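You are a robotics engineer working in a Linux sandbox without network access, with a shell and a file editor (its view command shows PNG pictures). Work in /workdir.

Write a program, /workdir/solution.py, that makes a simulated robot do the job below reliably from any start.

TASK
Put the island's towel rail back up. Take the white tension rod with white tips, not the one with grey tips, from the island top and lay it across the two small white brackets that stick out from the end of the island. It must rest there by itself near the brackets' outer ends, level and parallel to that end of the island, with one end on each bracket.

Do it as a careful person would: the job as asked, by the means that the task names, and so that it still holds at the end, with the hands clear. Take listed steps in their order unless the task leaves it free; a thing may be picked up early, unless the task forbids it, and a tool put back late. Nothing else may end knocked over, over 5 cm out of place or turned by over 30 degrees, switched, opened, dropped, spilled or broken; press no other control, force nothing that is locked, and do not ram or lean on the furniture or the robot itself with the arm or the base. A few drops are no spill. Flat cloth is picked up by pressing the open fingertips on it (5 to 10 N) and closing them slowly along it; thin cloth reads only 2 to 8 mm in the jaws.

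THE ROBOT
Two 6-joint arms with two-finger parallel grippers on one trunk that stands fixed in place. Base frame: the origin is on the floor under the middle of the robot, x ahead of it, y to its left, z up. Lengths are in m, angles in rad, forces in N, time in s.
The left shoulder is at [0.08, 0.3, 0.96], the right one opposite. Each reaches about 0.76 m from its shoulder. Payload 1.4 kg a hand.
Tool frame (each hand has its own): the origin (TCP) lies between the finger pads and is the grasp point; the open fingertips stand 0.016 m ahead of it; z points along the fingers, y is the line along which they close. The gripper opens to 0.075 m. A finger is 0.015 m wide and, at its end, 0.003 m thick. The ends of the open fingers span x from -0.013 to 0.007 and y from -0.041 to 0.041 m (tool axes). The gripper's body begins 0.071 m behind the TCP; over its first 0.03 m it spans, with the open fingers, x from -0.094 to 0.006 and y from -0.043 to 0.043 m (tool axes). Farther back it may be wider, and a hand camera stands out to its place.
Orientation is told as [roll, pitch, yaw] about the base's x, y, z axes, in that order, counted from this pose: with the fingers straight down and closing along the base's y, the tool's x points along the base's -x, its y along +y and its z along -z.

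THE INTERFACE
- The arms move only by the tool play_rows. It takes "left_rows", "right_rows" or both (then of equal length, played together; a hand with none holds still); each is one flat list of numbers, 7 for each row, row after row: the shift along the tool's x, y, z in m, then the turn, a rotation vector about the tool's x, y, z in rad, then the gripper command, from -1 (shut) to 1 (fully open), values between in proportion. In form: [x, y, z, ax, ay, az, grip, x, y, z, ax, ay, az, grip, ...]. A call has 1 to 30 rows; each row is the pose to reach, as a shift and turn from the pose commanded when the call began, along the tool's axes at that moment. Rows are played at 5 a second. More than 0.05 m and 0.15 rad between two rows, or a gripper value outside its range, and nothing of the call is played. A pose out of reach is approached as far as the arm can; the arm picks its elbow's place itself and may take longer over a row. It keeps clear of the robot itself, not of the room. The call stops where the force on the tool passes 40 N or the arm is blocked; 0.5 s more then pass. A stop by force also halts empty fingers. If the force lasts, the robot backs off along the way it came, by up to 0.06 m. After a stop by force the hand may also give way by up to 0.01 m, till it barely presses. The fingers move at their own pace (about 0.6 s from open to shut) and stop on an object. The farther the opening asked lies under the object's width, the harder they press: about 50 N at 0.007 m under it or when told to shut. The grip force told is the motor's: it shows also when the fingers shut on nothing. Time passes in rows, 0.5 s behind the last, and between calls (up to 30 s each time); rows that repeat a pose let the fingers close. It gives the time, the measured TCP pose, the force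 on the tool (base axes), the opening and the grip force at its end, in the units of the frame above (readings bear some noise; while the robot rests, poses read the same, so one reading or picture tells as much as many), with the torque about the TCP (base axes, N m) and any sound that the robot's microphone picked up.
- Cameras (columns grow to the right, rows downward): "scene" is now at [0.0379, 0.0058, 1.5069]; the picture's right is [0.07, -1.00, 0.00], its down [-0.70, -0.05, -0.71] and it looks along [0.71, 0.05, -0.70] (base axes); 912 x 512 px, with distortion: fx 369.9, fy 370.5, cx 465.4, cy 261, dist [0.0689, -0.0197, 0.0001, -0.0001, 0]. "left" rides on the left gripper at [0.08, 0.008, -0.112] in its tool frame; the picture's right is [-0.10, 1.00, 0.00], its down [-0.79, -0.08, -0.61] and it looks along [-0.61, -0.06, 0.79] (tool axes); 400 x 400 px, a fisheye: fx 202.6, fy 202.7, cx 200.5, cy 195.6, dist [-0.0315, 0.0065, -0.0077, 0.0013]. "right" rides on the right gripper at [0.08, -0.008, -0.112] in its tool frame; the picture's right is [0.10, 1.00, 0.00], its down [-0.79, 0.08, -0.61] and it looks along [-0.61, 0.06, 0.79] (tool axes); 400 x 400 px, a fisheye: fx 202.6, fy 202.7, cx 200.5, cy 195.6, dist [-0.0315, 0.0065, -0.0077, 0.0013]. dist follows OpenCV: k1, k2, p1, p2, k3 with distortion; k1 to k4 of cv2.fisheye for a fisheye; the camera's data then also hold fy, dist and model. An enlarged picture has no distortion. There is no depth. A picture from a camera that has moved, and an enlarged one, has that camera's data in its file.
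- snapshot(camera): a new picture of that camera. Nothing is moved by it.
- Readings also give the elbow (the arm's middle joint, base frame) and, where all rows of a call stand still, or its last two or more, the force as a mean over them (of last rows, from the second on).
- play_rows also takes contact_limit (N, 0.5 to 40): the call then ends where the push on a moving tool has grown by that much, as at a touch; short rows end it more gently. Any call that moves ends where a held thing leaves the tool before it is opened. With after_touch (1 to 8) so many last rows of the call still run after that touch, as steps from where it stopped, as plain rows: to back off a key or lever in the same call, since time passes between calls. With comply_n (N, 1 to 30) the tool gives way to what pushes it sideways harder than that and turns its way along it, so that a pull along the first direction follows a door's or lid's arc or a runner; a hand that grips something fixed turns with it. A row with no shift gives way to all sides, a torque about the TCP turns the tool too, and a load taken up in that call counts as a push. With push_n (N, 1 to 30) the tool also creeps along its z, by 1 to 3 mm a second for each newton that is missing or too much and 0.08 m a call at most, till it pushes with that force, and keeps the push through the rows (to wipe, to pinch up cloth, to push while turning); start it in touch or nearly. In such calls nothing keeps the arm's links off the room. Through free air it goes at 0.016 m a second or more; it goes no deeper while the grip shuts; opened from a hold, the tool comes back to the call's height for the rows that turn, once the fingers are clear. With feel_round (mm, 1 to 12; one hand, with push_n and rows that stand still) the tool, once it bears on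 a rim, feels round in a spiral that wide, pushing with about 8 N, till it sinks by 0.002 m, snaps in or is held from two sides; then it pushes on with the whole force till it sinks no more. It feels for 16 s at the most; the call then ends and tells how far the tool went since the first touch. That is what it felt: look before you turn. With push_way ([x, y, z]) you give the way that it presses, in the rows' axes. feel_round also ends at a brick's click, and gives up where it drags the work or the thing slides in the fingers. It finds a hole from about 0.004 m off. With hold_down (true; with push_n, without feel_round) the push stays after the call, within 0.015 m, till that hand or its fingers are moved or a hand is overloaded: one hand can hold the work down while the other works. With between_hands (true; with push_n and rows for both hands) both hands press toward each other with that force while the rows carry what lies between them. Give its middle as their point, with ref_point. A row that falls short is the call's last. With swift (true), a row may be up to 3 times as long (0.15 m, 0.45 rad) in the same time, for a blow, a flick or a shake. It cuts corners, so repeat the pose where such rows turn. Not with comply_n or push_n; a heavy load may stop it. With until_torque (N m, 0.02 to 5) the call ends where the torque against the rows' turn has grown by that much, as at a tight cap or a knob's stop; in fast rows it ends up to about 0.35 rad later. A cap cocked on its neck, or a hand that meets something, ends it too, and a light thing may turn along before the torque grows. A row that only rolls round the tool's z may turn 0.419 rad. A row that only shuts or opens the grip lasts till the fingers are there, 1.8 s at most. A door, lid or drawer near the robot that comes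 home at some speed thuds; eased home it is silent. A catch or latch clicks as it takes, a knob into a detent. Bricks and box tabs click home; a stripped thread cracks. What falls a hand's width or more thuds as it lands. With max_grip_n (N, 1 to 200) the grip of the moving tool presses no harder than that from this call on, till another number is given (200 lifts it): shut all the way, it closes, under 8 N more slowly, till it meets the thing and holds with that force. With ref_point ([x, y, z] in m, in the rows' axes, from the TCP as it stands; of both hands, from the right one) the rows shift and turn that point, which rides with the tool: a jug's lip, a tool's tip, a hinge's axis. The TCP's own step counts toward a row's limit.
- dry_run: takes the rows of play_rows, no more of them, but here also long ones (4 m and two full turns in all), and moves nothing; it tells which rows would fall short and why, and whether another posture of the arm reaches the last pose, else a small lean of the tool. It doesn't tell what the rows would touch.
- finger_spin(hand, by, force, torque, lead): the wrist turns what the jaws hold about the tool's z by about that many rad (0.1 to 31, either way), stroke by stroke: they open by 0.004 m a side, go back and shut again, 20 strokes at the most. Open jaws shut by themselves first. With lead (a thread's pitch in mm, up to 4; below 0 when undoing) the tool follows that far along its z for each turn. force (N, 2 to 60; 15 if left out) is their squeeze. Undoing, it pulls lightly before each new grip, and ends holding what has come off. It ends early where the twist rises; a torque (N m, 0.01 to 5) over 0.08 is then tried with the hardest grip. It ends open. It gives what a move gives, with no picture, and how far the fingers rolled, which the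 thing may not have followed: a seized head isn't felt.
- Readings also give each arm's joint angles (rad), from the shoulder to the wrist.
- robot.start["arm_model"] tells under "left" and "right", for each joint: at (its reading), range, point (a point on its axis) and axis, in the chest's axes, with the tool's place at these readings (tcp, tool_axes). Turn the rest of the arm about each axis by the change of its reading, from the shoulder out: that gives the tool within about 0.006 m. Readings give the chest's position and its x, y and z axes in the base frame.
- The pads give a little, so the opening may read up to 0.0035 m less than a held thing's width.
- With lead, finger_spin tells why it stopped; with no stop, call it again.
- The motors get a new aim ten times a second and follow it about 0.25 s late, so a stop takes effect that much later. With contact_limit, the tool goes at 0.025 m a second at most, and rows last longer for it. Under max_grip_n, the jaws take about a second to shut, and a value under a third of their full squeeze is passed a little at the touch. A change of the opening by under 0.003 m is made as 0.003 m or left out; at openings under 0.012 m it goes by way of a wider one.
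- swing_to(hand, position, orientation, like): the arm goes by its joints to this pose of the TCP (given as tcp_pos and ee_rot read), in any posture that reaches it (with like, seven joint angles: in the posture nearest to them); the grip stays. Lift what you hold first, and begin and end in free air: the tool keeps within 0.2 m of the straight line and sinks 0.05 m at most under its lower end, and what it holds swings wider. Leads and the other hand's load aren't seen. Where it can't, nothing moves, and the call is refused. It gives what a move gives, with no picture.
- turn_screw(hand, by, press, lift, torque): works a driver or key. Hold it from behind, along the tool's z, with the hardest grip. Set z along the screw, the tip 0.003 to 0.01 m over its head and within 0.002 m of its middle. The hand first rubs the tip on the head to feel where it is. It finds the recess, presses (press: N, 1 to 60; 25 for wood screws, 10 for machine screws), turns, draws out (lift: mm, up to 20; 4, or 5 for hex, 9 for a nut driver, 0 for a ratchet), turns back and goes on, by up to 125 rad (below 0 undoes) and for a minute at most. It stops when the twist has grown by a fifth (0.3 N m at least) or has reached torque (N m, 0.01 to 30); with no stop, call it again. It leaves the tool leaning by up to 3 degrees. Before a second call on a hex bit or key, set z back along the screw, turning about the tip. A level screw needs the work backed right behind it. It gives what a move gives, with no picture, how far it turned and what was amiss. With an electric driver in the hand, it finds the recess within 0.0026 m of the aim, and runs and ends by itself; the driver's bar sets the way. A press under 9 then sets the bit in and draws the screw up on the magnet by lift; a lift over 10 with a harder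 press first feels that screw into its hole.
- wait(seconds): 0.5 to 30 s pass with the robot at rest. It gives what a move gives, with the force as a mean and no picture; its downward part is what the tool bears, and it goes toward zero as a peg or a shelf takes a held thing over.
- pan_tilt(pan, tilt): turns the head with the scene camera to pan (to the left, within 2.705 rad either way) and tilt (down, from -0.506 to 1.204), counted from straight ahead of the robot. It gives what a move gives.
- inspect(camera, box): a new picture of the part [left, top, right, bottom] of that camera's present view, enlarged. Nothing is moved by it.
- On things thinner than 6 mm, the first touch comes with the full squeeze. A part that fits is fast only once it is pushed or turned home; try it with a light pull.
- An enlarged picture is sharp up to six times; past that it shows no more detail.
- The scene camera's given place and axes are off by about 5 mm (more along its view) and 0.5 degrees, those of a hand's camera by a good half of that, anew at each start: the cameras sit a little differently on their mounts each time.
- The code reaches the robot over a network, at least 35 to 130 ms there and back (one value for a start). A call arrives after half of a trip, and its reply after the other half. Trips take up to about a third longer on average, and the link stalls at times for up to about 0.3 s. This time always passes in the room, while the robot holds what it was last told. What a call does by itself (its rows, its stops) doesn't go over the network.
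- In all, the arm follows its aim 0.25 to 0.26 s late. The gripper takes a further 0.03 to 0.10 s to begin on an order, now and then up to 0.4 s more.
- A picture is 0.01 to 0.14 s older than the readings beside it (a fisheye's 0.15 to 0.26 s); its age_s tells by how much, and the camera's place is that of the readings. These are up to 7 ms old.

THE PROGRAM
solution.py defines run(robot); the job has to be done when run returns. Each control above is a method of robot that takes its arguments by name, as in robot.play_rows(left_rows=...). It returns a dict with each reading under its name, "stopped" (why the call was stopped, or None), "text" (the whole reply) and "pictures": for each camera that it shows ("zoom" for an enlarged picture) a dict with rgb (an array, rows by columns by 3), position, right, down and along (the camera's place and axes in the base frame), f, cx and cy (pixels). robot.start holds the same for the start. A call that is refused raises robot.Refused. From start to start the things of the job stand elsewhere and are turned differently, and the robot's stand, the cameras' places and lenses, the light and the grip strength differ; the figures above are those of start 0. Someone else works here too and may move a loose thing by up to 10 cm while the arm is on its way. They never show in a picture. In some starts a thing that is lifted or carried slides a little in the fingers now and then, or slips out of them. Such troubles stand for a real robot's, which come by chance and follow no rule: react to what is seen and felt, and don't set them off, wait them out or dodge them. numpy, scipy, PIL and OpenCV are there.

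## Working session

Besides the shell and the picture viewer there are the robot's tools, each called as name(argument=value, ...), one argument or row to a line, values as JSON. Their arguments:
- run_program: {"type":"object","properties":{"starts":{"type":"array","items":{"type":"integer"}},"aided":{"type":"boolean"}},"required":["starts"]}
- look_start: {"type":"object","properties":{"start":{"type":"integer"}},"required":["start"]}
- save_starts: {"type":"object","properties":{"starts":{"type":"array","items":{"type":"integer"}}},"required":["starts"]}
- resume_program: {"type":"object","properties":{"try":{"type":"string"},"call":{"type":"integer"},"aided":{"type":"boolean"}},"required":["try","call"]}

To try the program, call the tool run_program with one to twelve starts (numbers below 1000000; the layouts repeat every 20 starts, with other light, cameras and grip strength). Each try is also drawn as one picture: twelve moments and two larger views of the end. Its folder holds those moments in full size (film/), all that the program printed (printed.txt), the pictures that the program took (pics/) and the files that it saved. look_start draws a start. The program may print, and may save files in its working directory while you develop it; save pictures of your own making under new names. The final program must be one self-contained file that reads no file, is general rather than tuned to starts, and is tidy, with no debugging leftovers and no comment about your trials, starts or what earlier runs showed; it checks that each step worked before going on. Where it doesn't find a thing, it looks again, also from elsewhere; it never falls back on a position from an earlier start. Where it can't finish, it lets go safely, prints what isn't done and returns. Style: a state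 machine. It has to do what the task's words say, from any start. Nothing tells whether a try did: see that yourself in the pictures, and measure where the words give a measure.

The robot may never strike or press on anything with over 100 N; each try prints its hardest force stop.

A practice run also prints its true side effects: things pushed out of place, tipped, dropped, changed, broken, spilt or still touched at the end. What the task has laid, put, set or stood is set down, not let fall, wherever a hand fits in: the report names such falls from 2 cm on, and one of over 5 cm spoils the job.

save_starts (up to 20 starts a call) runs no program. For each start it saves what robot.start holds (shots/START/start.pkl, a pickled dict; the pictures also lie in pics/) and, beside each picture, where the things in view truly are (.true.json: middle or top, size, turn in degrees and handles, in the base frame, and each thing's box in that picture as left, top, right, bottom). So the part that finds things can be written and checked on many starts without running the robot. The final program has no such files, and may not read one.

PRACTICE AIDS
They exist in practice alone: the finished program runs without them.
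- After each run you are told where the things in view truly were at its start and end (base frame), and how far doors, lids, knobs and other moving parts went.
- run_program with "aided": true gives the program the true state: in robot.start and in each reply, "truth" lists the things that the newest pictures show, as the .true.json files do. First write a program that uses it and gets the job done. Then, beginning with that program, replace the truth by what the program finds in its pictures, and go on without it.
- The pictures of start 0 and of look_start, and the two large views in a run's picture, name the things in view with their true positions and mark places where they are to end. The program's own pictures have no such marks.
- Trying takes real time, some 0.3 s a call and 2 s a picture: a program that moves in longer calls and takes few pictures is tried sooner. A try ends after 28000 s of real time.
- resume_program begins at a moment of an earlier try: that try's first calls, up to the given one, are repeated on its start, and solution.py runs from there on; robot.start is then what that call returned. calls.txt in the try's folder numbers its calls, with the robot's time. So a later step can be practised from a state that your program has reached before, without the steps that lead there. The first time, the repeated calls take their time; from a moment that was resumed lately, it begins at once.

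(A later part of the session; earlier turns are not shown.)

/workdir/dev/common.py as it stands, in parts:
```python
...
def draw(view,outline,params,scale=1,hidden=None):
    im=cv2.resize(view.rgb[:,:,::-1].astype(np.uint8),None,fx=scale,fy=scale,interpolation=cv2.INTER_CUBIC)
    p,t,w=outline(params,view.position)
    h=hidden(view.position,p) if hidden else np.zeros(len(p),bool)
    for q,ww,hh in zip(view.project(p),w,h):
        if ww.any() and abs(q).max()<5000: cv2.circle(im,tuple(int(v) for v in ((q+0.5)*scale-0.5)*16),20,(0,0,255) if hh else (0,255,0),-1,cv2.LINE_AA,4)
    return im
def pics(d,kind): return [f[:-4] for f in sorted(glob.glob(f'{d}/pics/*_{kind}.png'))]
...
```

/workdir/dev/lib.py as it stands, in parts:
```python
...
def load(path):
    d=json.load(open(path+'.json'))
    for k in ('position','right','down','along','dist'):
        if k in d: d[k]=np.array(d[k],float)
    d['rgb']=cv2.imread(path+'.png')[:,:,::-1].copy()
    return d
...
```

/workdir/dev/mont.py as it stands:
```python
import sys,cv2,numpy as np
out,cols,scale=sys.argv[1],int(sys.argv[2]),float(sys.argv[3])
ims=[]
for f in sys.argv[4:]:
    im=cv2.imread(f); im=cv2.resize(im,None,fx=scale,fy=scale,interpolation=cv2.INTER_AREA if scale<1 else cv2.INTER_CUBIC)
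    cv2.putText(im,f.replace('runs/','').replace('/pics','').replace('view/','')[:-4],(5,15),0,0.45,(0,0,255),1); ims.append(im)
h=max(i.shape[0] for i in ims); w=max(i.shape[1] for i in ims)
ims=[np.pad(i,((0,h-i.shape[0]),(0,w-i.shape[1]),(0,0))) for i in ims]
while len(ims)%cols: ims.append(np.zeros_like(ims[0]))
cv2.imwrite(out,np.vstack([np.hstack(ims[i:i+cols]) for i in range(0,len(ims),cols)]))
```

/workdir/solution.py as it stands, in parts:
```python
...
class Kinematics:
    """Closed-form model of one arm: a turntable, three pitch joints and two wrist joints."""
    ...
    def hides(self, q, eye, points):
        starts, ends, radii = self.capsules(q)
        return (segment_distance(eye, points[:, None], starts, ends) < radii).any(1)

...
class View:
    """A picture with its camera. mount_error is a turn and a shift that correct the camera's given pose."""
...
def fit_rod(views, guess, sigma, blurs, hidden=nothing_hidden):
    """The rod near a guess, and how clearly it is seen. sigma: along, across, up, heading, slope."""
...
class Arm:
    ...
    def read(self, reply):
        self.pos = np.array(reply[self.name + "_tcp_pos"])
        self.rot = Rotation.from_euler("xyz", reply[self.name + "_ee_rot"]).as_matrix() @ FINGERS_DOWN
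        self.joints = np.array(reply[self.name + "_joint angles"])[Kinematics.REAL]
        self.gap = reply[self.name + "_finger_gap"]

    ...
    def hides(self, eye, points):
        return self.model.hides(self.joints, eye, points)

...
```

```bash
cd /workdir && sh() { sed 's/  */ /g' $1 | cut -c1-${2:-210}; }; sh runs/010_start0/trace.txt | sed -n '/^APPROACH/,/^RECOVER/p' | head -36; echo ======; sh runs/010_start7/trace.txt | grep -B3 -A1 "\[stop\]" | cut -c1-200
```

```text
APPROACH after call 16
 n17 t27.2 r rows30 pos [ 0.5681 -0.0886 0.9986] F [-10.7, -2.5, -3.6] gap 0.0451 rod [0.5969 0.009 0.93 1.4109 0. ] | along -0.1009 near [-0.0286 -0.0007 0.0637] ax [0.9113 0.0448 0.4094] 
 n18 t28.2 r rows2 pos [ 0.5744 -0.0872 0.9946] F [-7.3, -2.0, -2.1] gap 0.0451 rod [0.5969 0.009 0.93 1.4109 0. ] | along -0.0985 near [-0.0269 -0.0048 0.0589] ax [0.9097 0.0054 0.4153] 
 locate_rod n21 q 0.61 fit-guess [-0.0008 0.0001 0. -0.0007 0. ] fit-true [ 0.0045 0.0036 -0.0011 -0. -0.0003] ends [ 0.0087 -0.0794 0.0721 0.316 ]
 n22 t31.0 r rows6 pos [ 0.5765 -0.0826 0.9536] F [-0.7, 0.5, 1.5] gap 0.0451 rod [0.5969 0.009 0.93 1.4109 0. ] | along -0.0937 near [-0.0105 0.0012 0.0218] ax [0.9002 0.0403 0.4335] 
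 n23 t32.0 r rows2 pos [ 0.5751 -0.0826 0.951 ] F [0.6, 0.2, 1.5] gap 0.0451 rod [0.5969 0.009 0.93 1.4109 0. ] | along -0.0939 near [-0.0096 0.0031 0.0196] ax [0.8996 0.0502 0.4338] 
 locate_rod n26 q 0.59 fit-guess [-0.0005 0.0015 0. -0.0018 0. ] fit-true [ 0.0047 0.005 -0.0011 -0.0011 -0.0003] ends [ 0.0087 -0.078 0.0726 0.3173]
 n27 t34.3 r rows4 pos [ 0.5797 -0.0758 0.9399] F [-2.5, -1.1, 1.0] gap 0.0451 rod [0.5969 0.009 0.93 1.4109 0. ] | along -0.0864 near [-0.0046 0.0016 0.0093] ax [0.8976 0.0651 0.4361] 
 n28 t35.3 r rows2 pos [ 0.5797 -0.0754 0.9391] F [4.5, -1.3, 5.4] gap 0.0451 rod [0.5969 0.009 0.93 1.4109 0. ] | along -0.0860 near [-0.0043 0.0018 0.0086] ax [0.896 0.0656 0.4391] 
 n29 t36.3 r rows2 pos [ 0.5797 -0.0755 0.9387] F [3.4, -1.8, 7.2] gap 0.0451 rod [0.5969 0.009 0.93 1.4109 0. ] | along -0.0861 near [-0.0042 0.0019 0.0082] ax [0.8935 0.0646 0.4444] 
 plan right brackets=True along -0.10 lean -25 rolls 10 0 blind 0.38
GRASP after call 29
 n30 t37.7 r rows4 push pos [ 0.5797 -0.0755 0.9388] F [1.5, -1.6, 5.3] gap 0.0451 rod [0.5969 0.009 0.93 1.4109 0. ] | along -0.0861 near [-0.0042 0.0019 0.0083] ax [0.8935 0.0654 0.4442] 
 n31 t39.1 r rows4 push pos [ 0.5797 -0.0755 0.9388] F [0.2, -2.0, 6.1] gap 0.0451 rod [0.5969 0.009 0.93 1.4109 0. ] | along -0.0861 near [-0.0042 0.0019 0.0083] ax [0.8935 0.0654 0.4442] 
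 n32 t40.7 r rows4 pos [ 0.579 -0.0739 0.9372] F [-3.9, -3.0, 4.0] gap 0.0192 rod [0.5969 0.009 0.93 1.4109 0. ] | along -0.0847 near [-0.0037 0.0031 0.007 ] ax [0.8942 0.0672 0.4425] 
 n33 t42.1 r rows4 push pos [ 0.5791 -0.0739 0.937 ] F [-0.1, -1.9, 6.3] gap 0.0192 rod [0.5969 0.009 0.93 1.4109 0. ] | along -0.0847 near [-0.0036 0.003 0.0068] ax [0.8942 0.0672 0.4425] 
 n34 t43.5 r rows4 push pos [ 0.5791 -0.0739 0.937 ] F [-1.5, -2.2, 5.3] gap 0.0192 rod [0.5969 0.009 0.93 1.4109 0. ] | along -0.0847 near [-0.0036 0.003 0.0068] ax [0.8938 0.067 0.4434] 
 n35 t45.2 r rows5 pos [ 0.5792 -0.0733 0.9362] F [-4.5, -2.6, 3.0] gap 0.0113 rod [0.5992 0.0089 0.93 1.4056 0. ] | along -0.0844 near [-0.0036 0.0049 0.0063] ax [0.8912 0.0774 0.4469] 
 locate_rod n37 q 0.57 fit-guess [ 0.0015 0.0011 0. -0.0074 -0. ] fit-true [ 0.0045 0.0046 -0.0011 -0.0015 -0.0003] ends [ 0.0096 -0.0782 0.0757 0.3167]
CARRY after call 37
 n38 t47.6 r rows5 pos [ 0.5757 -0.072 0.95 ] F [-7.3, -2.7, -1.7] gap 0.0113 rod [ 0.5949 0.011 0.9405 1.41 -0.0267] | along -0.0852 near [-0.0039 0.0045 0.007 ] ax [0.8901 0.0756 0.4494] 
 n39 t50.0 r rows9 pos [ 0.5886 -0.1462 0.9583] F [-2.9, 15.5, -4.5] gap 0.0116 rod [ 0.6017 -0.0538 0.9444 1.4854 -0.1009] | along -0.0941 near [-0.0036 0.0037 0.0045] ax [0.803 0.075 0.5913] 
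 [stop] 40 stopped in row 7 (right hand): the force on the tool passed its limit at 40 N (the readings are from after the stop); the commanded pose is now the measured one
 n40 t51.9 r rows7 pos [ 0.5669 -0.1425 0.9572] F [-5.6, 0.2, -2.8] gap 0.0116 rod [ 0.5904 -0.0568 0.9452 1.3452 -0.0691] | along -0.0894 near [-0.0041 0.0025 0.0051] ax [0.7952 0.0684 0.6024] stops so far: 1,
FAIL a move was cut short (stopped in row 7 (right hand): the force on the tool passed its limit at 40 N (the readings are from after the stop); the commanded pose is now the measured one)
RECOVER after call 40
APPROACH after call 63
 n64 t92.6 r rows28 pos [ 0.5659 -0.0576 0.9732] F [0.1, -0.3, 1.4] gap 0.0454 rod [0.5976 0.0047 0.93 1.3786 0. ] | along -0.0672 near [ 0.0262 -0.0062 0.0389] ax [-0.8307 -0.0333 0.5557] stops so far: 1, the 
 locate_rod n67 q 0.62 fit-guess [-0.0007 -0.0002 0. 0.0006 0. ] fit-true [ 0.0026 0.0033 0.0005 -0.0051 0.0023] ends [ 0.0002 -0.0826 0.0784 0.3101]
 n68 t94.9 r rows4 pos [ 0.5834 -0.0527 0.956 ] F [-1.0, 0.3, 1.6] gap 0.0454 rod [0.5976 0.0047 0.93 1.3786 0. ] | along -0.0590 near [0.0148 0.0053 0.0209] ax [-0.8157 -0.0052 0.5785] stops so far: 1, the har
 n69 t95.9 r rows2 pos [ 0.5844 -0.0547 0.9492] F [-5.7, -1.8, -2.0] gap 0.0454 rod [0.5976 0.0047 0.93 1.3786 0. ] | along -0.0608 near [0.0108 0.0042 0.0154] ax [-0.8205 0.0038 0.5717] stops so far: 1, the ha
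 n70 t96.9 r rows2 pos [ 0.5852 -0.0549 0.9511] F [-6.8, -1.6, -1.9] gap 0.0454 rod [0.5976 0.0047 0.93 1.3786 0. ] | along -0.0609 near [0.0117 0.0056 0.0167] ax [-0.8191 0.0048 0.5737] stops so far: 1, the ha
 locate_rod n73 q 0.61 fit-guess [-0.0006 -0. 0. 0.0005 -0. ] fit-true [ 0.0026 0.0035 0.0005 -0.0053 0.0023] ends [ 0.0002 -0.0824 0.0784 0.3103]
 plan right brackets=True along -0.06 lean 35 rolls -18 0 blind 0.08
GRASP after call 73
 n74 t99.2 r rows4 push pos [ 0.5887 -0.0553 0.9445] F [-2.5, -1.0, 1.3] gap 0.0454 rod [0.5976 0.0047 0.93 1.3786 0. ] | along -0.0606 near [0.0075 0.0069 0.0106] ax [-0.8192 0.0089 0.5735] stops so far: 1, th
======
 locate_rod n27 q 0.55 fit-guess [-0.0009 -0. 0. -0.0005 -0. ] fit-true [0.0063 0.0038 0.0007 0.0046 0.0001] ends [ 0.0967 -0.1402 0.0677 0.2592]
 n28 t37.9 r rows5 pos [0.5548 0.0063 0.9598] F [-7.2, -17.3, 26.4] gap 0.0457 rod [0.5401 0.0006 0.93 1.6402 0. ] | along 0.0047 near [-0.0103 -0.0212 0.0237] ax [0.883 0.0876 0.4611] 
 n29 t38.9 r rows4 pos [0.5535 0.0064 0.9574] F [-5.8, -18.0, 27.5] gap 0.0456 rod [0.5401 0.0006 0.93 1.6402 0. ] | along 0.0049 near [-0.0094 -0.0192 0.0219] ax [0.8842 0.0902 0.4582] 
 [stop] 30 stopped in row 4 (right hand): the force on the tool passed its limit at 46 N (the readings are from after the stop); the commanded pose is now the measured one
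 n30 t40.4 r rows4 pos [0.5478 0.0012 0.9632] F [-6.6, -5.7, 2.9] gap 0.0451 rod [0.5401 0.0006 0.93 1.6402 0. ] | along 0.0001 near [-0.0136 -0.0139 0.028 ] ax [0.875 0.0968 0.4744] stops so far: 1, 
--
GRASP after call 52
 n53 t71.7 r rows4 push pos [0.5504 0.0058 0.9576] F [-0.1, -18.0, 23.9] gap 0.0452 rod [0.5401 0.0006 0.93 1.6402 0. ] | along 0.0045 near [-0.009 -0.0165 0.0228] ax [0.9168 0.0457 0.3967] stops so f
 n54 t73.1 r rows4 push pos [0.5503 0.0087 0.9603] F [-4.2, -17.3, 15.4] gap 0.0451 rod [0.5401 0.0006 0.93 1.6402 0. ] | along 0.0074 near [-0.0089 -0.0179 0.0252] ax [0.9308 0.0459 0.3626] stops so 
 [stop] 55 stopped in row 1 (right hand): the force on the tool passed its limit at 40 N (the readings are from after the stop); the commanded pose is now the measured one
 n55 t73.9 r rows4 pos [0.5496 0.0048 0.963 ] F [-3.1, -2.9, 0.5] gap 0.0371 rod [0.5401 0.0006 0.93 1.6402 0. ] | along 0.0036 near [-0.0097 -0.0174 0.028 ] ax [0.9358 0.0435 0.3498] stops so far: 2,
--
GRASP after call 77
 n78 t107.0 r rows4 push pos [ 0.5948 -0.0197 0.9614] F [-5.3, -13.3, 27.4] gap 0.0456 rod [0.5839 0.0035 0.93 1.6451 0. ] | along -0.0240 near [-0.0102 -0.0209 0.023 ] ax [0.8941 0.0549 0.4446] stops
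 n79 t108.4 r rows4 push pos [ 0.592 -0.0196 0.9625] F [-4.3, -9.4, 19.6] gap 0.0452 rod [0.5839 0.0035 0.93 1.6451 0. ] | along -0.0237 near [-0.0098 -0.0194 0.025 ] ax [0.9155 0.053 0.3988] stops so
 [stop] 80 stopped in row 2 (right hand): the force on the tool passed its limit at 40 N (the readings are from after the stop); the commanded pose is now the measured one
 n80 t109.6 r rows4 pos [ 0.5848 -0.0196 0.9664] F [-0.9, -1.3, 0.7] gap 0.0296 rod [0.5839 0.0035 0.93 1.6451 0. ] | along -0.0232 near [-0.013 -0.0137 0.0311] ax [0.9106 0.0619 0.4086] stops so far:
--
 n144 t188.2 r rows4 pos [ 0.3778 -0.071 0.9403] F [3.3, 30.6, -8.0] gap 0.0114 rod [ 0.3825 -0.0371 0.9111 1.5064 -0.1596] | along -0.0383 near [-0.0147 0.0009 0.0183] ax [ 0.7794 -0.026 0.626 ] stop
 locate_rod n146 q 0.52 fit-guess [-0.0023 0.0038 0.0008 -0.0069 -0. ] fit-true [ 0.0078 0.0015 -0.0024 0.1556 0.2462] ends [-0.0561 -0.1789 -0.0918 0.2184]
 n147 t189.9 r rows5 pos [ 0.3782 -0.0719 0.9411] F [4.4, 33.7, -8.9] gap 0.0114 rod [ 0.3825 -0.0372 0.9119 1.5064 -0.1648] | along -0.0393 near [-0.0145 0.0005 0.0181] ax [ 0.7787 -0.0275 0.6269] st
 [stop] 148 stopped in row 2 (right hand): the force on the tool passed its limit at 46 N (the readings are from after the stop); the commanded pose is now the measured one
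 n148 t190.9 r rows4 pos [ 0.38 -0.0667 0.9417] F [-3.1, -0.8, 0.5] gap 0.0114 rod [ 0.3868 -0.0411 0.9134 1.501 -0.1543] | along -0.0301 near [-0.0155 0.0033 0.0186] ax [ 0.766 -0.0178 0.6426] stops 
--
GRASP after call 178
 n179 t237.6 r rows4 push pos [ 0.5959 -0.0142 0.9643] F [-0.6, -14.5, 20.7] gap 0.0452 rod [ 0.5854 -0.0186 0.93 1.6715 0. ] | along 0.0033 near [-0.0106 -0.0239 0.0247] ax [0.9146 0.0123 0.4041] sto
 n180 t239.1 r rows4 push pos [ 0.594 -0.0137 0.9655] F [0.2, -11.6, 16.3] gap 0.0451 rod [ 0.5854 -0.0186 0.93 1.6715 0. ] | along 0.0040 near [-0.0104 -0.0231 0.0265] ax [0.9277 0.0091 0.3733] stops
 [stop] 181 stopped in row 2 (right hand): the force on the tool passed its limit at 40 N (the readings are from after the stop); the commanded pose is now the measured one
 n181 t239.9 r rows4 pos [ 0.595 -0.0172 0.9685] F [7.8, 2.0, 1.5] gap 0.0371 rod [ 0.5854 -0.0186 0.93 1.6715 0. ] | along 0.0004 near [-0.0112 -0.025 0.0287] ax [0.9301 0.0055 0.3672] stops so far: 
```

View /workdir/runs/010_start7/film.png

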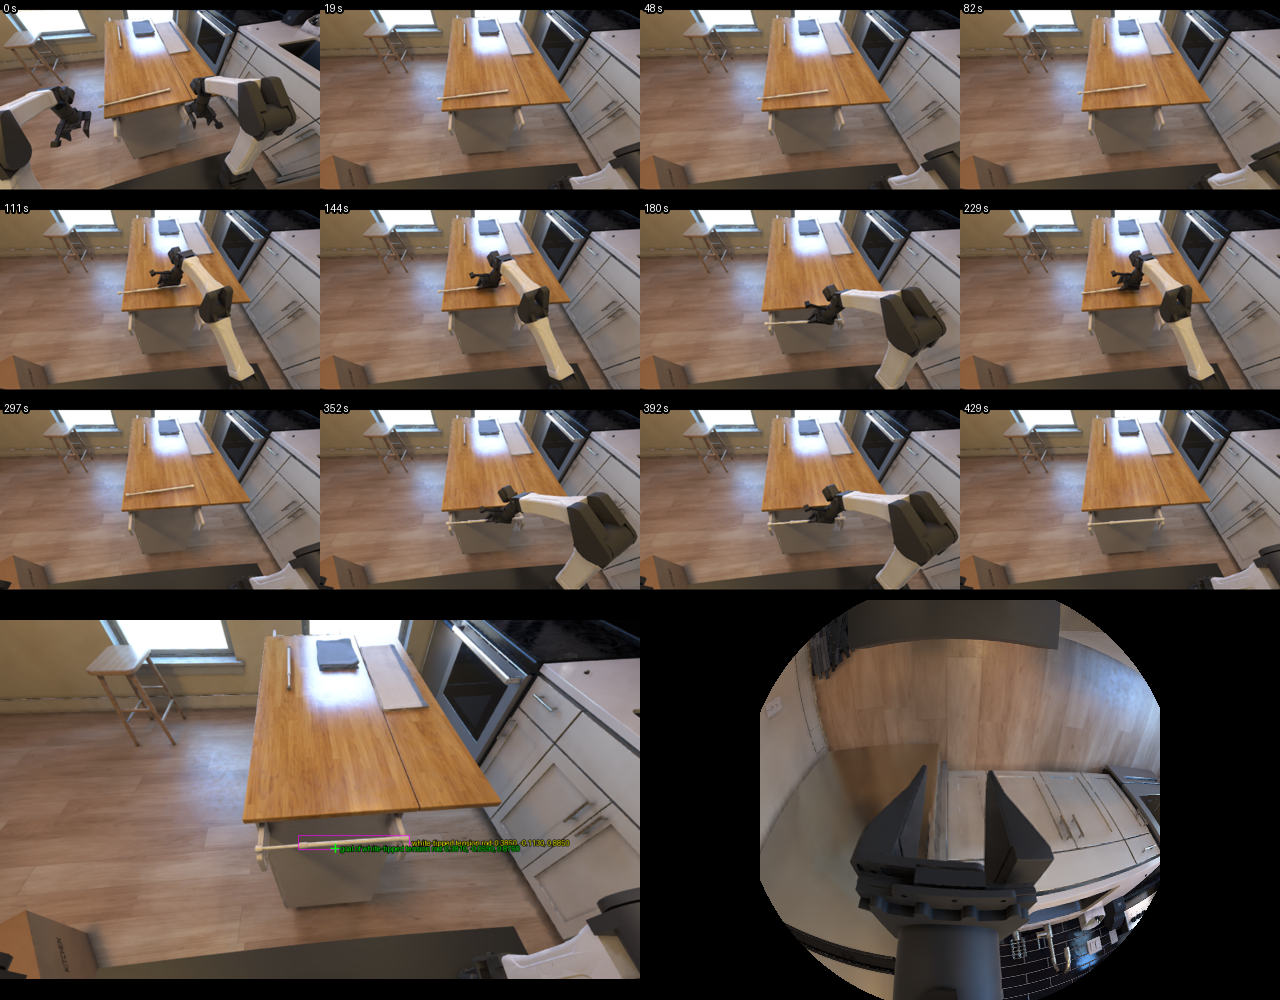

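```bash
cd /workdir && sh() { sed 's/  */ /g' $1 | cut -c1-${2:-190}; }; sh runs/010_start7/trace.txt | sed -n '/^APPROACH/,/^RECOVER/p' | head -10;  sh runs/010_start7/trace.txt | sed -n '/ n10[5-9] /,/ n148 /p' | grep -v "locate" | cut -c1-175 | head -34; ls runs/010_start7/pics | grep png | sed -n '10,50p' | tr '\n' ' '
```

```text
APPROACH after call 16
 n17 t27.8 r rows30 pos [ 0.5204 -0.0269 1.004 ] F [-2.9, -1.4, -0.6] gap 0.0451 rod [0.5401 0.0006 0.93 1.6402 0. ] | along -0.0260 near [-0.0307 0.0006 0.0707] ax [0.9115 0.1164 0.3946] 
 n18 t28.9 r rows2 pos [ 0.5365 -0.0179 0.996 ] F [5.6, 1.3, 2.9] gap 0.0451 rod [0.5401 0.0006 0.93 1.6402 0. ] | along -0.0182 near [-0.0276 -0.01 0.0593] ax [0.9067 0.0027 0.4218] 
 locate_rod n21 q 0.57 fit-guess [-0.0009 -0. 0. -0.0014 0. ] fit-true [0.0062 0.0038 0.0007 0.0036 0.0001] ends [ 0.0964 -0.1402 0.0678 0.2592]
 n22 t32.4 r rows9 pos [0.5485 0.0017 0.961 ] F [-9.2, -6.9, 6.5] gap 0.0452 rod [0.5401 0.0006 0.93 1.6402 0. ] | along 0.0006 near [-0.0116 -0.0151 0.0259] ax [0.8953 0.0705 0.4399] 
 n23 t33.8 r rows4 pos [0.5509 0.0033 0.9608] F [-4.9, -8.8, 12.5] gap 0.0452 rod [0.5401 0.0006 0.93 1.6402 0. ] | along 0.0020 near [-0.0113 -0.0173 0.0254] ax [0.8886 0.083 0.4512] 
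 n24 t35.2 r rows4 pos [0.5509 0.0037 0.9591] F [-5.5, -12.9, 17.5] gap 0.0454 rod [0.5401 0.0006 0.93 1.6402 0. ] | along 0.0024 near [-0.0108 -0.0168 0.0238] ax [0.8847 0.0808 0.4591] 
 locate_rod n27 q 0.55 fit-guess [-0.0009 -0. 0. -0.0005 -0. ] fit-true [0.0063 0.0038 0.0007 0.0046 0.0001] ends [ 0.0967 -0.1402 0.0677 0.2592]
 n28 t37.9 r rows5 pos [0.5548 0.0063 0.9598] F [-7.2, -17.3, 26.4] gap 0.0457 rod [0.5401 0.0006 0.93 1.6402 0. ] | along 0.0047 near [-0.0103 -0.0212 0.0237] ax [0.883 0.0876 0.4611] 
 n29 t38.9 r rows4 pos [0.5535 0.0064 0.9574] F [-5.8, -18.0, 27.5] gap 0.0456 rod [0.5401 0.0006 0.93 1.6402 0. ] | along 0.0049 near [-0.0094 -0.0192 0.0219] ax [0.8842 0.0902 0.4582] 
 n105 t143.7 r rows4 pos [ 0.5956 -0.01 0.9632] F [-5.9, -9.1, 10.9] gap 0.0187 rod [0.5952 0.0046 0.93 1.6398 0. ] | along -0.0146 near [-0.0125 -0.013 0.0279] ax [0.9003 0.0
 n106 t145.1 r rows4 push pos [ 0.5961 -0.0099 0.9644] F [3.9, -4.1, 11.5] gap 0.0185 rod [0.5952 0.0046 0.93 1.6398 0. ] | along -0.0145 near [-0.0128 -0.0139 0.0287] ax [0.9
 n107 t146.5 r rows4 push pos [ 0.5962 -0.0098 0.9646] F [-6.7, -9.4, 6.2] gap 0.0185 rod [0.5952 0.0046 0.93 1.6398 0. ] | along -0.0144 near [-0.0129 -0.014 0.0289] ax [0.90
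 n108 t148.1 r rows5 pos [0.5962 0.003 0.9646] F [0.9, -3.5, 7.7] gap 0.0111 rod [0.5903 0.0162 0.93 1.7089 0. ] | along -0.0139 near [-0.0124 -0.0182 0.027 ] ax [0.9084 0.003
CARRY after call 110
 n111 t150.5 r rows5 pos [0.5823 0.0083 0.9675] F [-1.9, -1.5, 1.0] gap 0.0111 rod [ 0.5707 0.0211 0.9307 1.7202 -0.0053] | along -0.0146 near [-0.0128 -0.0222 0.028 ] ax [0.9
 n112 t152.9 r rows9 pos [ 0.5015 -0.0366 0.9536] F [9.2, 11.6, 2.0] gap 0.0114 rod [ 0.511 -0.0054 0.93 1.5177 0. ] | along -0.0317 near [-0.0142 0.0022 0.0203] ax [ 0.8187 -
 n113 t155.0 r rows7 pos [ 0.3751 -0.0615 0.9136] F [4.7, 0.7, -0.4] gap 0.0112 rod [ 0.3832 -0.0385 0.8889 1.4961 -0.0373] | along -0.0244 near [-0.0126 0.0046 0.0206] ax [0.
ALIGN after call 113
 n114 t156.8 r rows6 pos [ 0.3898 -0.0618 0.941 ] F [-2.1, 7.4, -4.7] gap 0.0114 rod [ 0.394 -0.0372 0.9133 1.5708 -0.1756] | along -0.0291 near [-0.0134 0.0024 0.019 ] ax [ 0
 n115 t157.8 r rows2 pos [ 0.3937 -0.0621 0.9455] F [-3.4, 10.9, -6.4] gap 0.0114 rod [ 0.3971 -0.0354 0.917 1.5871 -0.1984] | along -0.0317 near [-0.0136 0.002 0.0185] ax [ 0
 n116 t158.8 r rows2 pos [ 0.3948 -0.0628 0.9474] F [-4.3, 13.0, -6.8] gap 0.0114 rod [ 0.3978 -0.0355 0.9187 1.5925 -0.2036] | along -0.0325 near [-0.0138 0.0019 0.0181] ax [
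 n119 t161.0 r rows6 pos [ 0.3787 -0.0639 0.9466] F [7.1, 16.2, -5.2] gap 0.0114 rod [ 0.384 -0.0355 0.917 1.5165 -0.1982] | along -0.0339 near [-0.0147 0.0026 0.0183] ax [ 0.
 n120 t162.0 r rows3 pos [ 0.3777 -0.0644 0.9468] F [6.2, 17.0, -6.0] gap 0.0114 rod [ 0.3833 -0.0355 0.917 1.5111 -0.1981] | along -0.0345 near [-0.0148 0.0026 0.0183] ax [ 0
 n121 t163.0 r rows3 pos [ 0.3775 -0.0651 0.9463] F [3.2, 18.0, -7.2] gap 0.0114 rod [ 0.3833 -0.0355 0.917 1.5111 -0.1981] | along -0.0351 near [-0.0145 0.0027 0.0178] ax [ 0
 n124 t164.8 r rows4 pos [ 0.3775 -0.0653 0.9467] F [6.5, 20.8, -9.0] gap 0.0114 rod [ 0.3826 -0.0354 0.9173 1.5057 -0.1928] | along -0.0352 near [-0.0146 0.0018 0.0181] ax [ 
 n125 t165.8 r rows4 pos [ 0.3773 -0.0655 0.9473] F [7.5, 21.4, -8.5] gap 0.0114 rod [ 0.3826 -0.0354 0.9173 1.5057 -0.1928] | along -0.0355 near [-0.0149 0.002 0.0185] ax [ 0
 n126 t166.9 r rows4 pos [ 0.3772 -0.066 0.9467] F [6.2, 23.5, -8.5] gap 0.0114 rod [ 0.3826 -0.0354 0.9173 1.5057 -0.1928] | along -0.0359 near [-0.0145 0.002 0.018 ] ax [ 0.
SET_DOWN after call 128
 n129 t169.1 r rows4 push pos [ 0.3767 -0.0667 0.9413] F [5.9, 17.8, -5.2] gap 0.0114 rod [ 0.3826 -0.0362 0.9135 1.506 -0.1709] | along -0.0351 near [-0.014 0.0025 0.0174] ax
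 n130 t170.3 r rows4 push pos [ 0.3767 -0.0668 0.9401] F [3.8, 16.6, -2.7] gap 0.0114 rod [ 0.3826 -0.0362 0.9128 1.506 -0.1657] | along -0.0350 near [-0.0138 0.0024 0.0172] a
 n131 t171.5 r rows4 push pos [ 0.3767 -0.0674 0.9377] F [2.8, 14.5, 1.1] gap 0.0114 rod [ 0.3825 -0.0371 0.9111 1.5064 -0.1596] | along -0.0344 near [-0.0135 0.0024 0.0168] a
 n132 t172.7 r rows4 push pos [ 0.3772 -0.0677 0.9357] F [0.4, 13.9, -0.7] gap 0.0114 rod [ 0.3833 -0.037 0.9097 1.5117 -0.1492] | along -0.0345 near [-0.0133 0.0027 0.0167] a
 n133 t173.9 r rows4 push pos [ 0.3771 -0.0679 0.9338] F [-1.1, 11.4, 0.7] gap 0.0114 rod [ 0.3833 -0.038 0.908 1.5117 -0.1439] | along -0.0336 near [-0.0134 0.0027 0.0167] ax
 n134 t175.2 r rows4 push pos [ 0.3775 -0.0683 0.9312] F [-1.2, 10.5, 1.8] gap 0.0114 rod [ 0.3833 -0.0379 0.9066 1.5117 -0.1334] | along -0.0337 near [-0.0128 0.0023 0.0161] 
 n135 t176.4 r rows4 push pos [ 0.3782 -0.0686 0.9272] F [-1.6, 9.8, 2.5] gap 0.0114 rod [ 0.384 -0.0387 0.9028 1.5174 -0.1117] | along -0.0327 near [-0.013 0.0025 0.0167] ax 
 n136 t177.6 r rows4 push pos [ 0.3781 -0.0696 0.9209] F [-1.3, 8.6, 2.8] gap 0.0114 rod [ 0.3839 -0.0396 0.8983 1.5177 -0.0848] | along -0.0321 near [-0.012 0.0027 0.0163] ax
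 n137 t178.8 r rows4 push pos [ 0.3785 -0.0702 0.9146] F [-1.5, 8.6, 2.0] gap 0.0114 rod [ 0.384 -0.0395 0.8927 1.5174 -0.0587] | along -0.0322 near [-0.0116 0.0023 0.0166] ax
 n138 t180.2 r rows4 push pos [ 0.3789 -0.0708 0.9078] F [-1.8, 6.8, 3.5] gap 0.0114 rod [ 0.384 -0.0404 0.8865 1.5177 -0.0266] | along -0.0312 near [-0.0113 0.002 0.0173] ax 
 n139 t181.6 r rows4 push pos [ 0.3788 -0.0711 0.9025] F [-1.5, 7.6, 3.4] gap 0.0114 rod [ 0.384 -0.0404 0.882 1.5177 0. ] | along -0.0310 near [-0.0108 0.002 0.0177] ax [ 0.8
 n140 t183.1 r rows4 push pos [ 0.3792 -0.0709 0.8958] F [-1.4, 6.1, 3.1] gap 0.0114 rod [ 0.3847 -0.0404 0.8765 1.523 0.0266] | along -0.0302 near [-0.0102 0.0025 0.0177] ax 
 n141 t185.3 r rows8 pos [ 0.3815 -0.0712 0.9319] F [2.3, 21.0, -2.7] gap 0.0114 rod [ 0.3864 -0.0388 0.9049 1.528 -0.1275] | along -0.0357 near [-0.014 0.0018 0.018 ] ax [ 0.
FAIL the brackets don't bear the rod
ALIGN after call 141
015_zoom.png 016_zoom.png 017_scene.png 018_zoom.png 022_zoom.png 023_zoom.png 024_zoom.png 029_zoom.png 030_zoom.png 031_zoom.png 040_scene.png 041_zoom.png 042_zoom.png 043_scene.png 044_zoom.png 048_zoom.png 049_zoom.png 050_zoom.png 055_zoom.png 056_zoom.png 057_zoom.png 069_scene.png 070_zoom.png 071_zoom.png 072_scene.png 073_zoom.png 077_zoom.png 078_zoom.png 079_zoom.png 084_zoom.png 085_zoom.png 086_zoom.png 099_scene.png 100_zoom.png 101_zoom.png 102_scene.png 103_zoom.png 107_zoom.png 108_zoom.png 109_zoom.png 114_zoom.png 
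```

```bash
cd /workdir && python3 dev/mont.py view/m1.png 2 1.0 runs/010_start7/pics/0{22,29}_zoom.png && python3 dev/mont.py view/m2.png 2 0.6 runs/010_start7/pics/0{30,31}_zoom.png && python3 -c "
import cv2,numpy as np
a=cv2.imread('view/m1.png');b=cv2.imread('view/m2.png');w=max(a.shape[1],b.shape[1])
cv2.imwrite('view/m.png',np.vstack([np.pad(i,((0,0),(0,w-i.shape[1]),(0,0))) for i in (a,b)]))"
```

```text
(no output)
```

View /workdir/view/m.png

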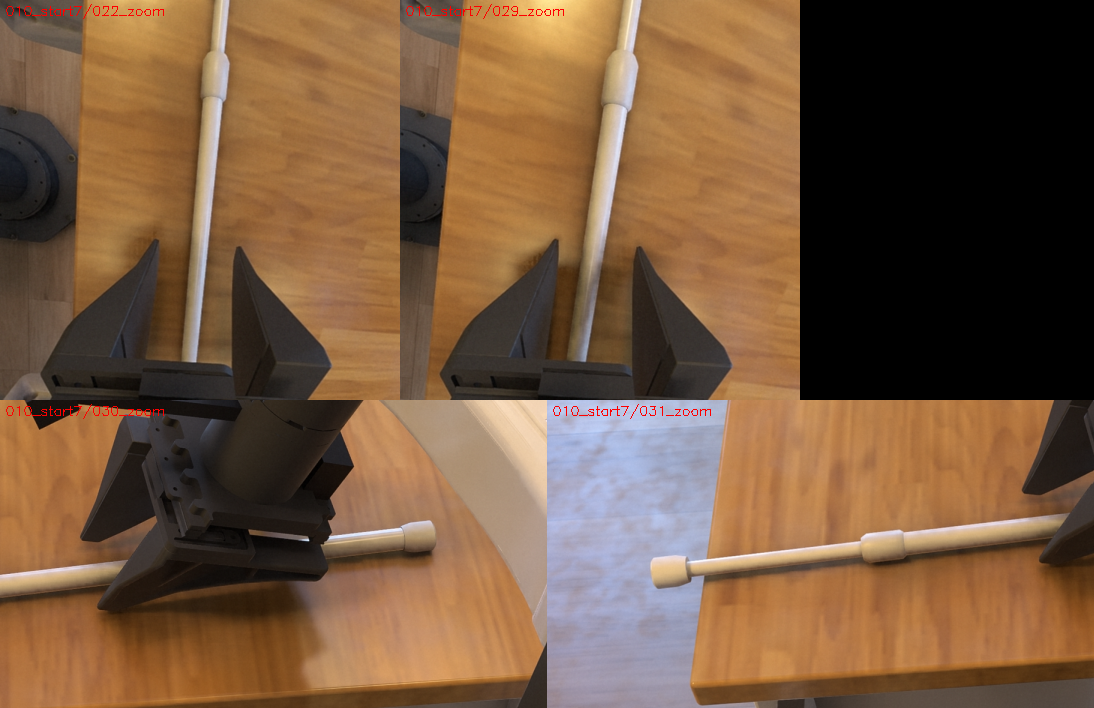

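```bash
cd /workdir && cat > dev/t_hand.py <<'EOF'
exec(open('dev/common.py').read())
exec(open('solution.py').read().split('import pickle, time')[0])
ims=[]
for run,fs in (('010_start7',('022','029')),('010_start0',None),('010_start2',None)):
    rec=pickle.load(open(f'runs/{run}/rec.pkl','rb')); r=[x for x in rec if x['name']=='rod_on_line'][0]
    ps=[p for p in pics(f'runs/{run}','zoom') if cv2.imread(p+'.png').shape[1]==400][:2]
    seen=r['fit']
    for p,(sg,bl) in zip(ps,(([0.01, 0.012, 0.008, 0.06, 0.06], (8, 4, 2, 1)), ([0.003, 0.004, 0.005, 0.03, 0.03], (4, 2, 1)))):
        v=View(load(p)); seen,q=fit_rod([v],seen,sg,bl); print(p,seen-r['fit'],q); ims.append(draw(v,rod_outline,seen))
cv2.imwrite('view/m.png',np.vstack([np.hstack(ims[0::2]),np.hstack(ims[1::2])]))
EOF
python3 dev/t_hand.py
```

```text
runs/010_start7/pics/022_zoom [ 0.0094  0.0295 -0.0205  0.0836  0.2812] 0.7611174687838099
runs/010_start7/pics/029_zoom [ 0.0109  0.0331 -0.024   0.1034  0.3417] 0.5941129085037016
runs/010_start0/pics/022_zoom [-0.0124  0.0026 -0.0168  0.0538 -0.0978] 0.842345849015659
runs/010_start0/pics/027_zoom [-0.0088  0.0121 -0.026   0.0683 -0.0093] 0.7131436237922082
runs/010_start2/pics/021_zoom [ 0.0006 -0.0122  0.0028  0.0084  0.0013] 0.8030999458519517
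runs/010_start2/pics/027_zoom [-0.0025 -0.0087  0.0041  0.0083  0.0011] 0.8292732200026512
```

View /workdir/view/m.png

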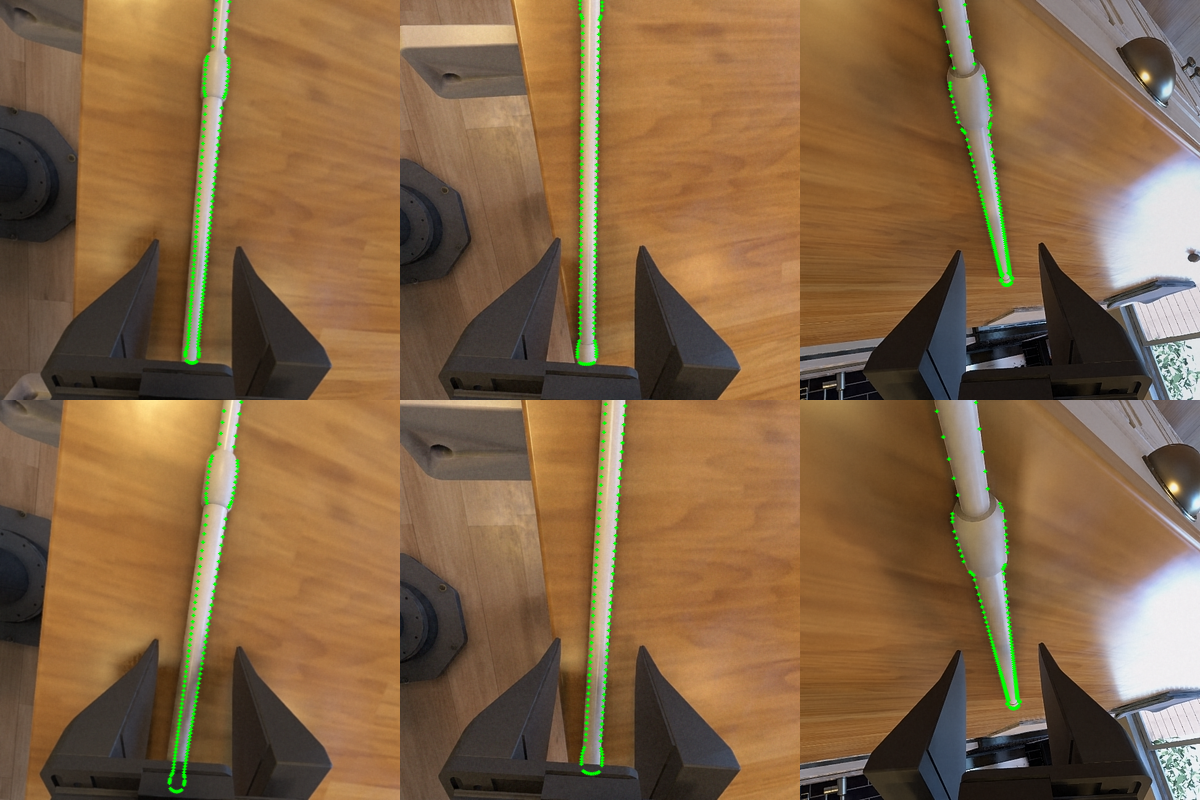

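```bash
cd /workdir && sed 's/  */ /g' runs/010_start5/trace.txt | grep -E "locate|FAIL|after" | sed -n '6,32p' | cut -c1-170; ls runs/010_start5/pics | grep png | sed -n '12,36p' | tr '\n' ' '
```

```text
 locate_rod n14 q 0.09 fit-guess [ 0.0015 -0.0056 -0. -0.1235 0. ] fit-true [-0.0238 0.2534 -0.0467 0.6826 0. ] ends [-0.0591 -0.2016 -0.0098 0.1957]
 locate_rod n14 q 0.10 fit-guess [ 0.0018 -0.0056 0. -0.1132 -0. ] fit-true [-0.0235 0.2535 -0.0467 -2.4487 -0. ] ends [-0.0117 0.1962 -0.0569 -0.2016]
FIND_ROD after call 14
APPROACH after call 16
 locate_rod n20 q 0.78 fit-guess [-0.0024 -0.0004 -0. -0.0014 0. ] fit-true [-0.0033 -0.0003 -0.0006 0.0053 -0.0005] ends [ 0.0153 -0.308 0.3023 -0.0288]
 locate_rod n25 q 0.74 fit-guess [-0.0025 -0.0011 0. -0.0052 0. ] fit-true [-0.0034 -0.001 -0.0006 0.0014 -0.0005] ends [ 0.0153 -0.308 0.3033 -0.0299]
GRASP after call 26
 locate_rod n33 q 0.68 fit-guess [-0.0025 -0.0031 -0. -0.0351 -0. ] fit-true [-0.0034 -0.0005 -0.0007 -0.0018 -0.0005] ends [ 0.0126 -0.3051 0.3088 -0.0357]
CARRY after call 33
ALIGN after call 36
 locate_rod n41 q 0.34 fit-guess [ 0.0458 0.0389 0.0001 -0.013 0. ] fit-true [ 0.0474 0.0362 0.0009 -0.004 0.0438] ends [-0.0731 -0.1415 -0.0671 0.2588]
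FAIL the held rod isn't seen
LAY_ON_TOP after call 41
RELEASE after call 49
CLEAR_VIEW after call 52
CHECK_BRACKETS after call 54
 locate_rod n57 q 0.18 fit-guess [-0.0636 -0.0086 -0. 0.0763 -0. ] fit-true [-0.1287 0.2791 -0.0467 0.9173 -0. ] ends [-0.0983 -0.2505 -0.1288 0.1487]
 locate_rod n57 q 0.15 fit-guess [-0.0303 0.0318 -0. 0.0697 0. ] fit-true [-0.0953 0.3195 -0.0467 -2.2309 0. ] ends [-0.1323 0.2009 -0.1044 -0.1985]
 locate_rod n57 q 0.10 fit-guess [-0.0023 -0.0016 0. -0.1228 -0. ] fit-true [-0.0425 0.2614 -0.0467 0.7181 -0. ] ends [-0.0645 -0.2014 -0.0155 0.196 ]
 locate_rod n57 q 0.10 fit-guess [ 0.0018 -0.0056 -0. -0.117 0. ] fit-true [-0.0385 0.2574 -0.0467 -2.4176 0. ] ends [-0.0109 0.1961 -0.0577 -0.2016]
FIND_ROD after call 57
APPROACH after call 59
 locate_rod n63 q 0.74 fit-guess [-0.0018 0. -0. 0.001 0. ] fit-true [-0.0039 0.0002 -0.0004 0.0044 -0.0008] ends [ 0.0228 -0.2949 0.3203 -0.0268]
 locate_rod n69 q 0.70 fit-guess [-0.0018 0.0006 -0. 0.0041 0. ] fit-true [-0.004 0.0008 -0.0004 0.0075 -0.0008] ends [ 0.0228 -0.295 0.3194 -0.026 ]
GRASP after call 71
 locate_rod n77 q 0.57 fit-guess [-0.0017 -0.0021 -0. -0.001 -0. ] fit-true [-0.0037 0.0055 -0.0004 0.0288 -0.0008] ends [ 0.0241 -0.296 0.3221 -0.0286]
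CARRY after call 77
017_scene.png 018_zoom.png 021_zoom.png 022_zoom.png 023_zoom.png 026_zoom.png 027_zoom.png 028_zoom.png 037_zoom.png 038_zoom.png 047_zoom.png 048_zoom.png 066_scene.png 067_zoom.png 068_zoom.png 069_scene.png 070_zoom.png 073_zoom.png 074_zoom.png 075_zoom.png 079_zoom.png 080_zoom.png 081_zoom.png 090_zoom.png 091_zoom.png 
```

View /workdir/runs/010_start5/film.png

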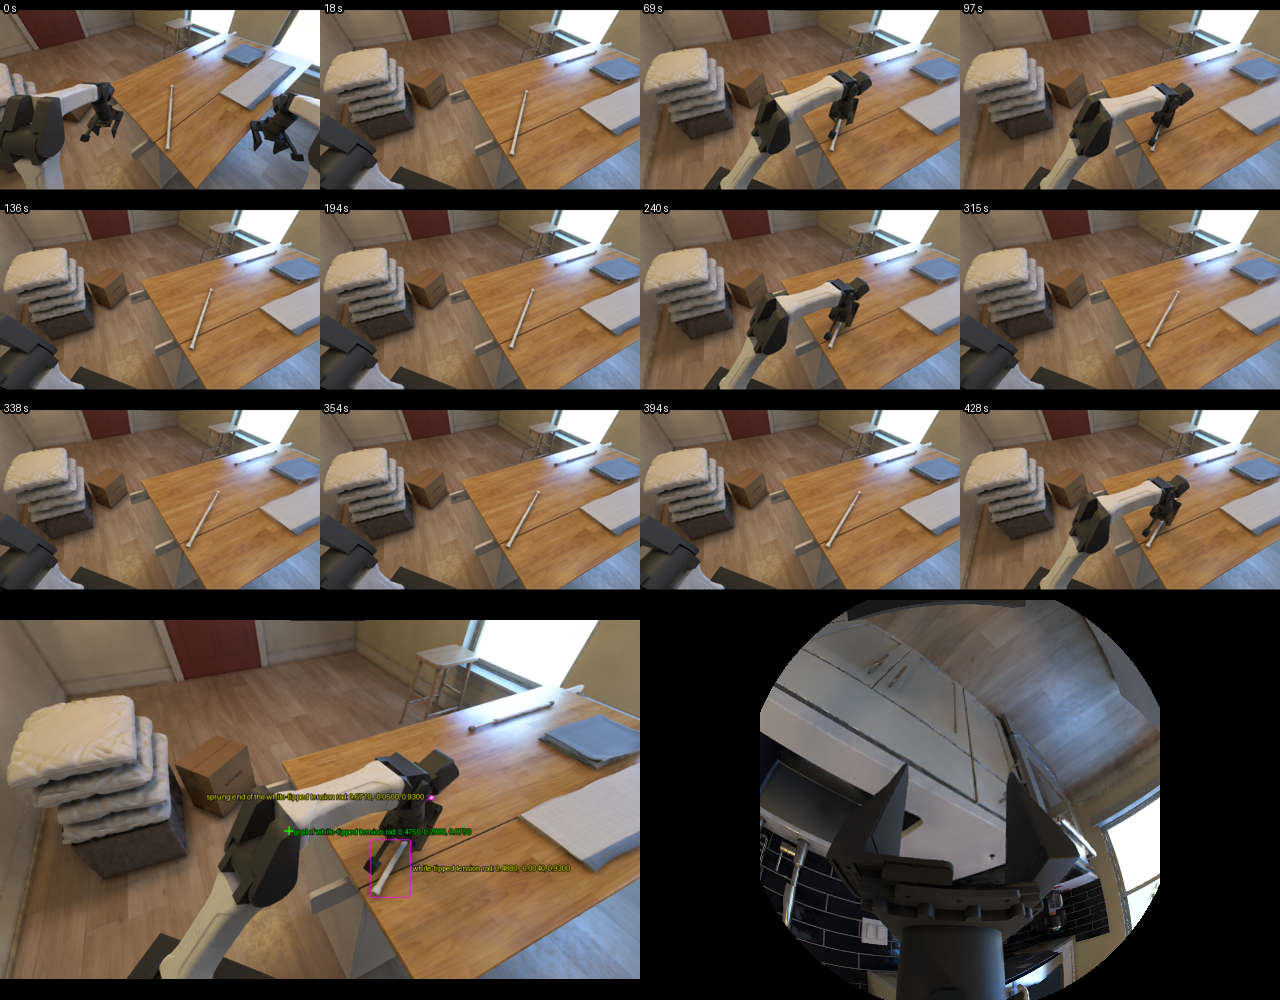

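```bash
cd /workdir && cat > dev/t_rec.py <<'EOF'
exec(open('dev/common.py').read())
exec(open('solution.py').read().split('import pickle, time')[0])
def load_recs(run):
    """locate_rod records with their views"""
    rec=pickle.load(open(f'runs/{run}/rec.pkl','rb')); s=int(run.split('start')[1])
    d=pickle.load(open(f'shots/{s%20}/start.pkl','rb'))
    models={h:Kinematics(d['arm_model'][h],np.array(d['chest position'])) for h in ('left','right')}
    calls=[l.split()[3] for l in open(f'runs/{run}/calls.txt') if l.strip()]
    ps=sorted(glob.glob(f'runs/{run}/pics/*.png'),key=lambda p:int(os.path.basename(p).split('_')[0])); ps=[p[:-4] for p in ps if not os.path.basename(p).startswith('000')]
    idx=[i+1 for i,c in enumerate(calls) if c in ('inspect','snapshot')]
    pic=dict(zip(idx,ps))
    for r in rec:
        n=r['n']; r['paths']=[pic[k] for k in ([n-1,n] if r['name']=='locate_rod' else [n]) if k in pic]
        r['hidden']=(lambda e,p,a=r['arm']: models[a[0]].hides(a[1],e,p)) if r['arm'] else nothing_hidden
        r['run']=run
    return rec
def views(r): return [View(load(p),r['mount']) for p in r['paths']]
if __name__=='__main__':
    rec=load_recs(sys.argv[1]); ims=[]
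    for n in map(int,sys.argv[2:]):
        r=max([x for x in rec if x['n']==n],key=lambda x:x['q'])
        print(n,r['q'],r['fit']-r['true'])
        ims.append(np.hstack([draw(v,rod_outline,r['fit'],1,r['hidden']) for v in views(r)]))
    cv2.imwrite('view/m.png',cv2.resize(np.vstack(ims),None,fx=0.68,fy=0.68,interpolation=cv2.INTER_AREA))
EOF
grep -n "locate_rod" runs/010_start5/trace.txt | awk '{print $3,$5}' | tr '\n' ' ' | cut -c1-900; python3 dev/t_rec.py 010_start5 33 41 77
```

```text
n14 0.18 n14 0.15 n14 0.09 n14 0.10 n20 0.78 n25 0.74 n33 0.68 n41 0.34 n57 0.18 n57 0.15 n57 0.10 n57 0.10 n63 0.74 n69 0.70 n77 0.57 n84 0.36 n100 0.18 n100 0.15 n100 0.14 n100 0.10 n106 0.79 n112 0.75 n119 0.62 n126 0.32 n142 0.17 n142 0.15 n142 0.15 n142 0.09 n148 0.82 n153 0.78 n159 0.40 n167 0.10 n167 0.16 n167 0.15 n167 0.09 n173 0.83 n178 0.55 n185 0.34 n193 0.18 n193 0.16 n193 0.14 n193 0.09 n199 0.81 n204 0.48 n211 0.32 n219 0.19 n219 0.16 n219 0.09 n219 0.09 n225 0.71 n231 0.40 n236 0.19 n236 0.15 n236 0.14 n236 0.09 n242 0.64 n248 0.43 n253 0.19 n253 0.15 n253 0.14 n253 0.09 n262 0.18 n262 0.17 n262 0.14 n262 0.09 n268 0.63 n274 0.41 n284 0.34 n292 0.19 n292 0.16 n292 0.14 n292 0.08 n298 0.67 n304 0.21 n309 0.18 n309 0.15 n309 0.14 n309 0.10 n315 0.67 n321 0.34 
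33 0.6827896017461054 [-0.0034 -0.0005 -0.0007 -0.0018 -0.0005]
41 0.3422339180484414 [ 0.0474  0.0362  0.0009 -0.004   0.0438]
77 0.5670913005868594 [-0.0037  0.0055 -0.0004  6.312  -0.0008]
```

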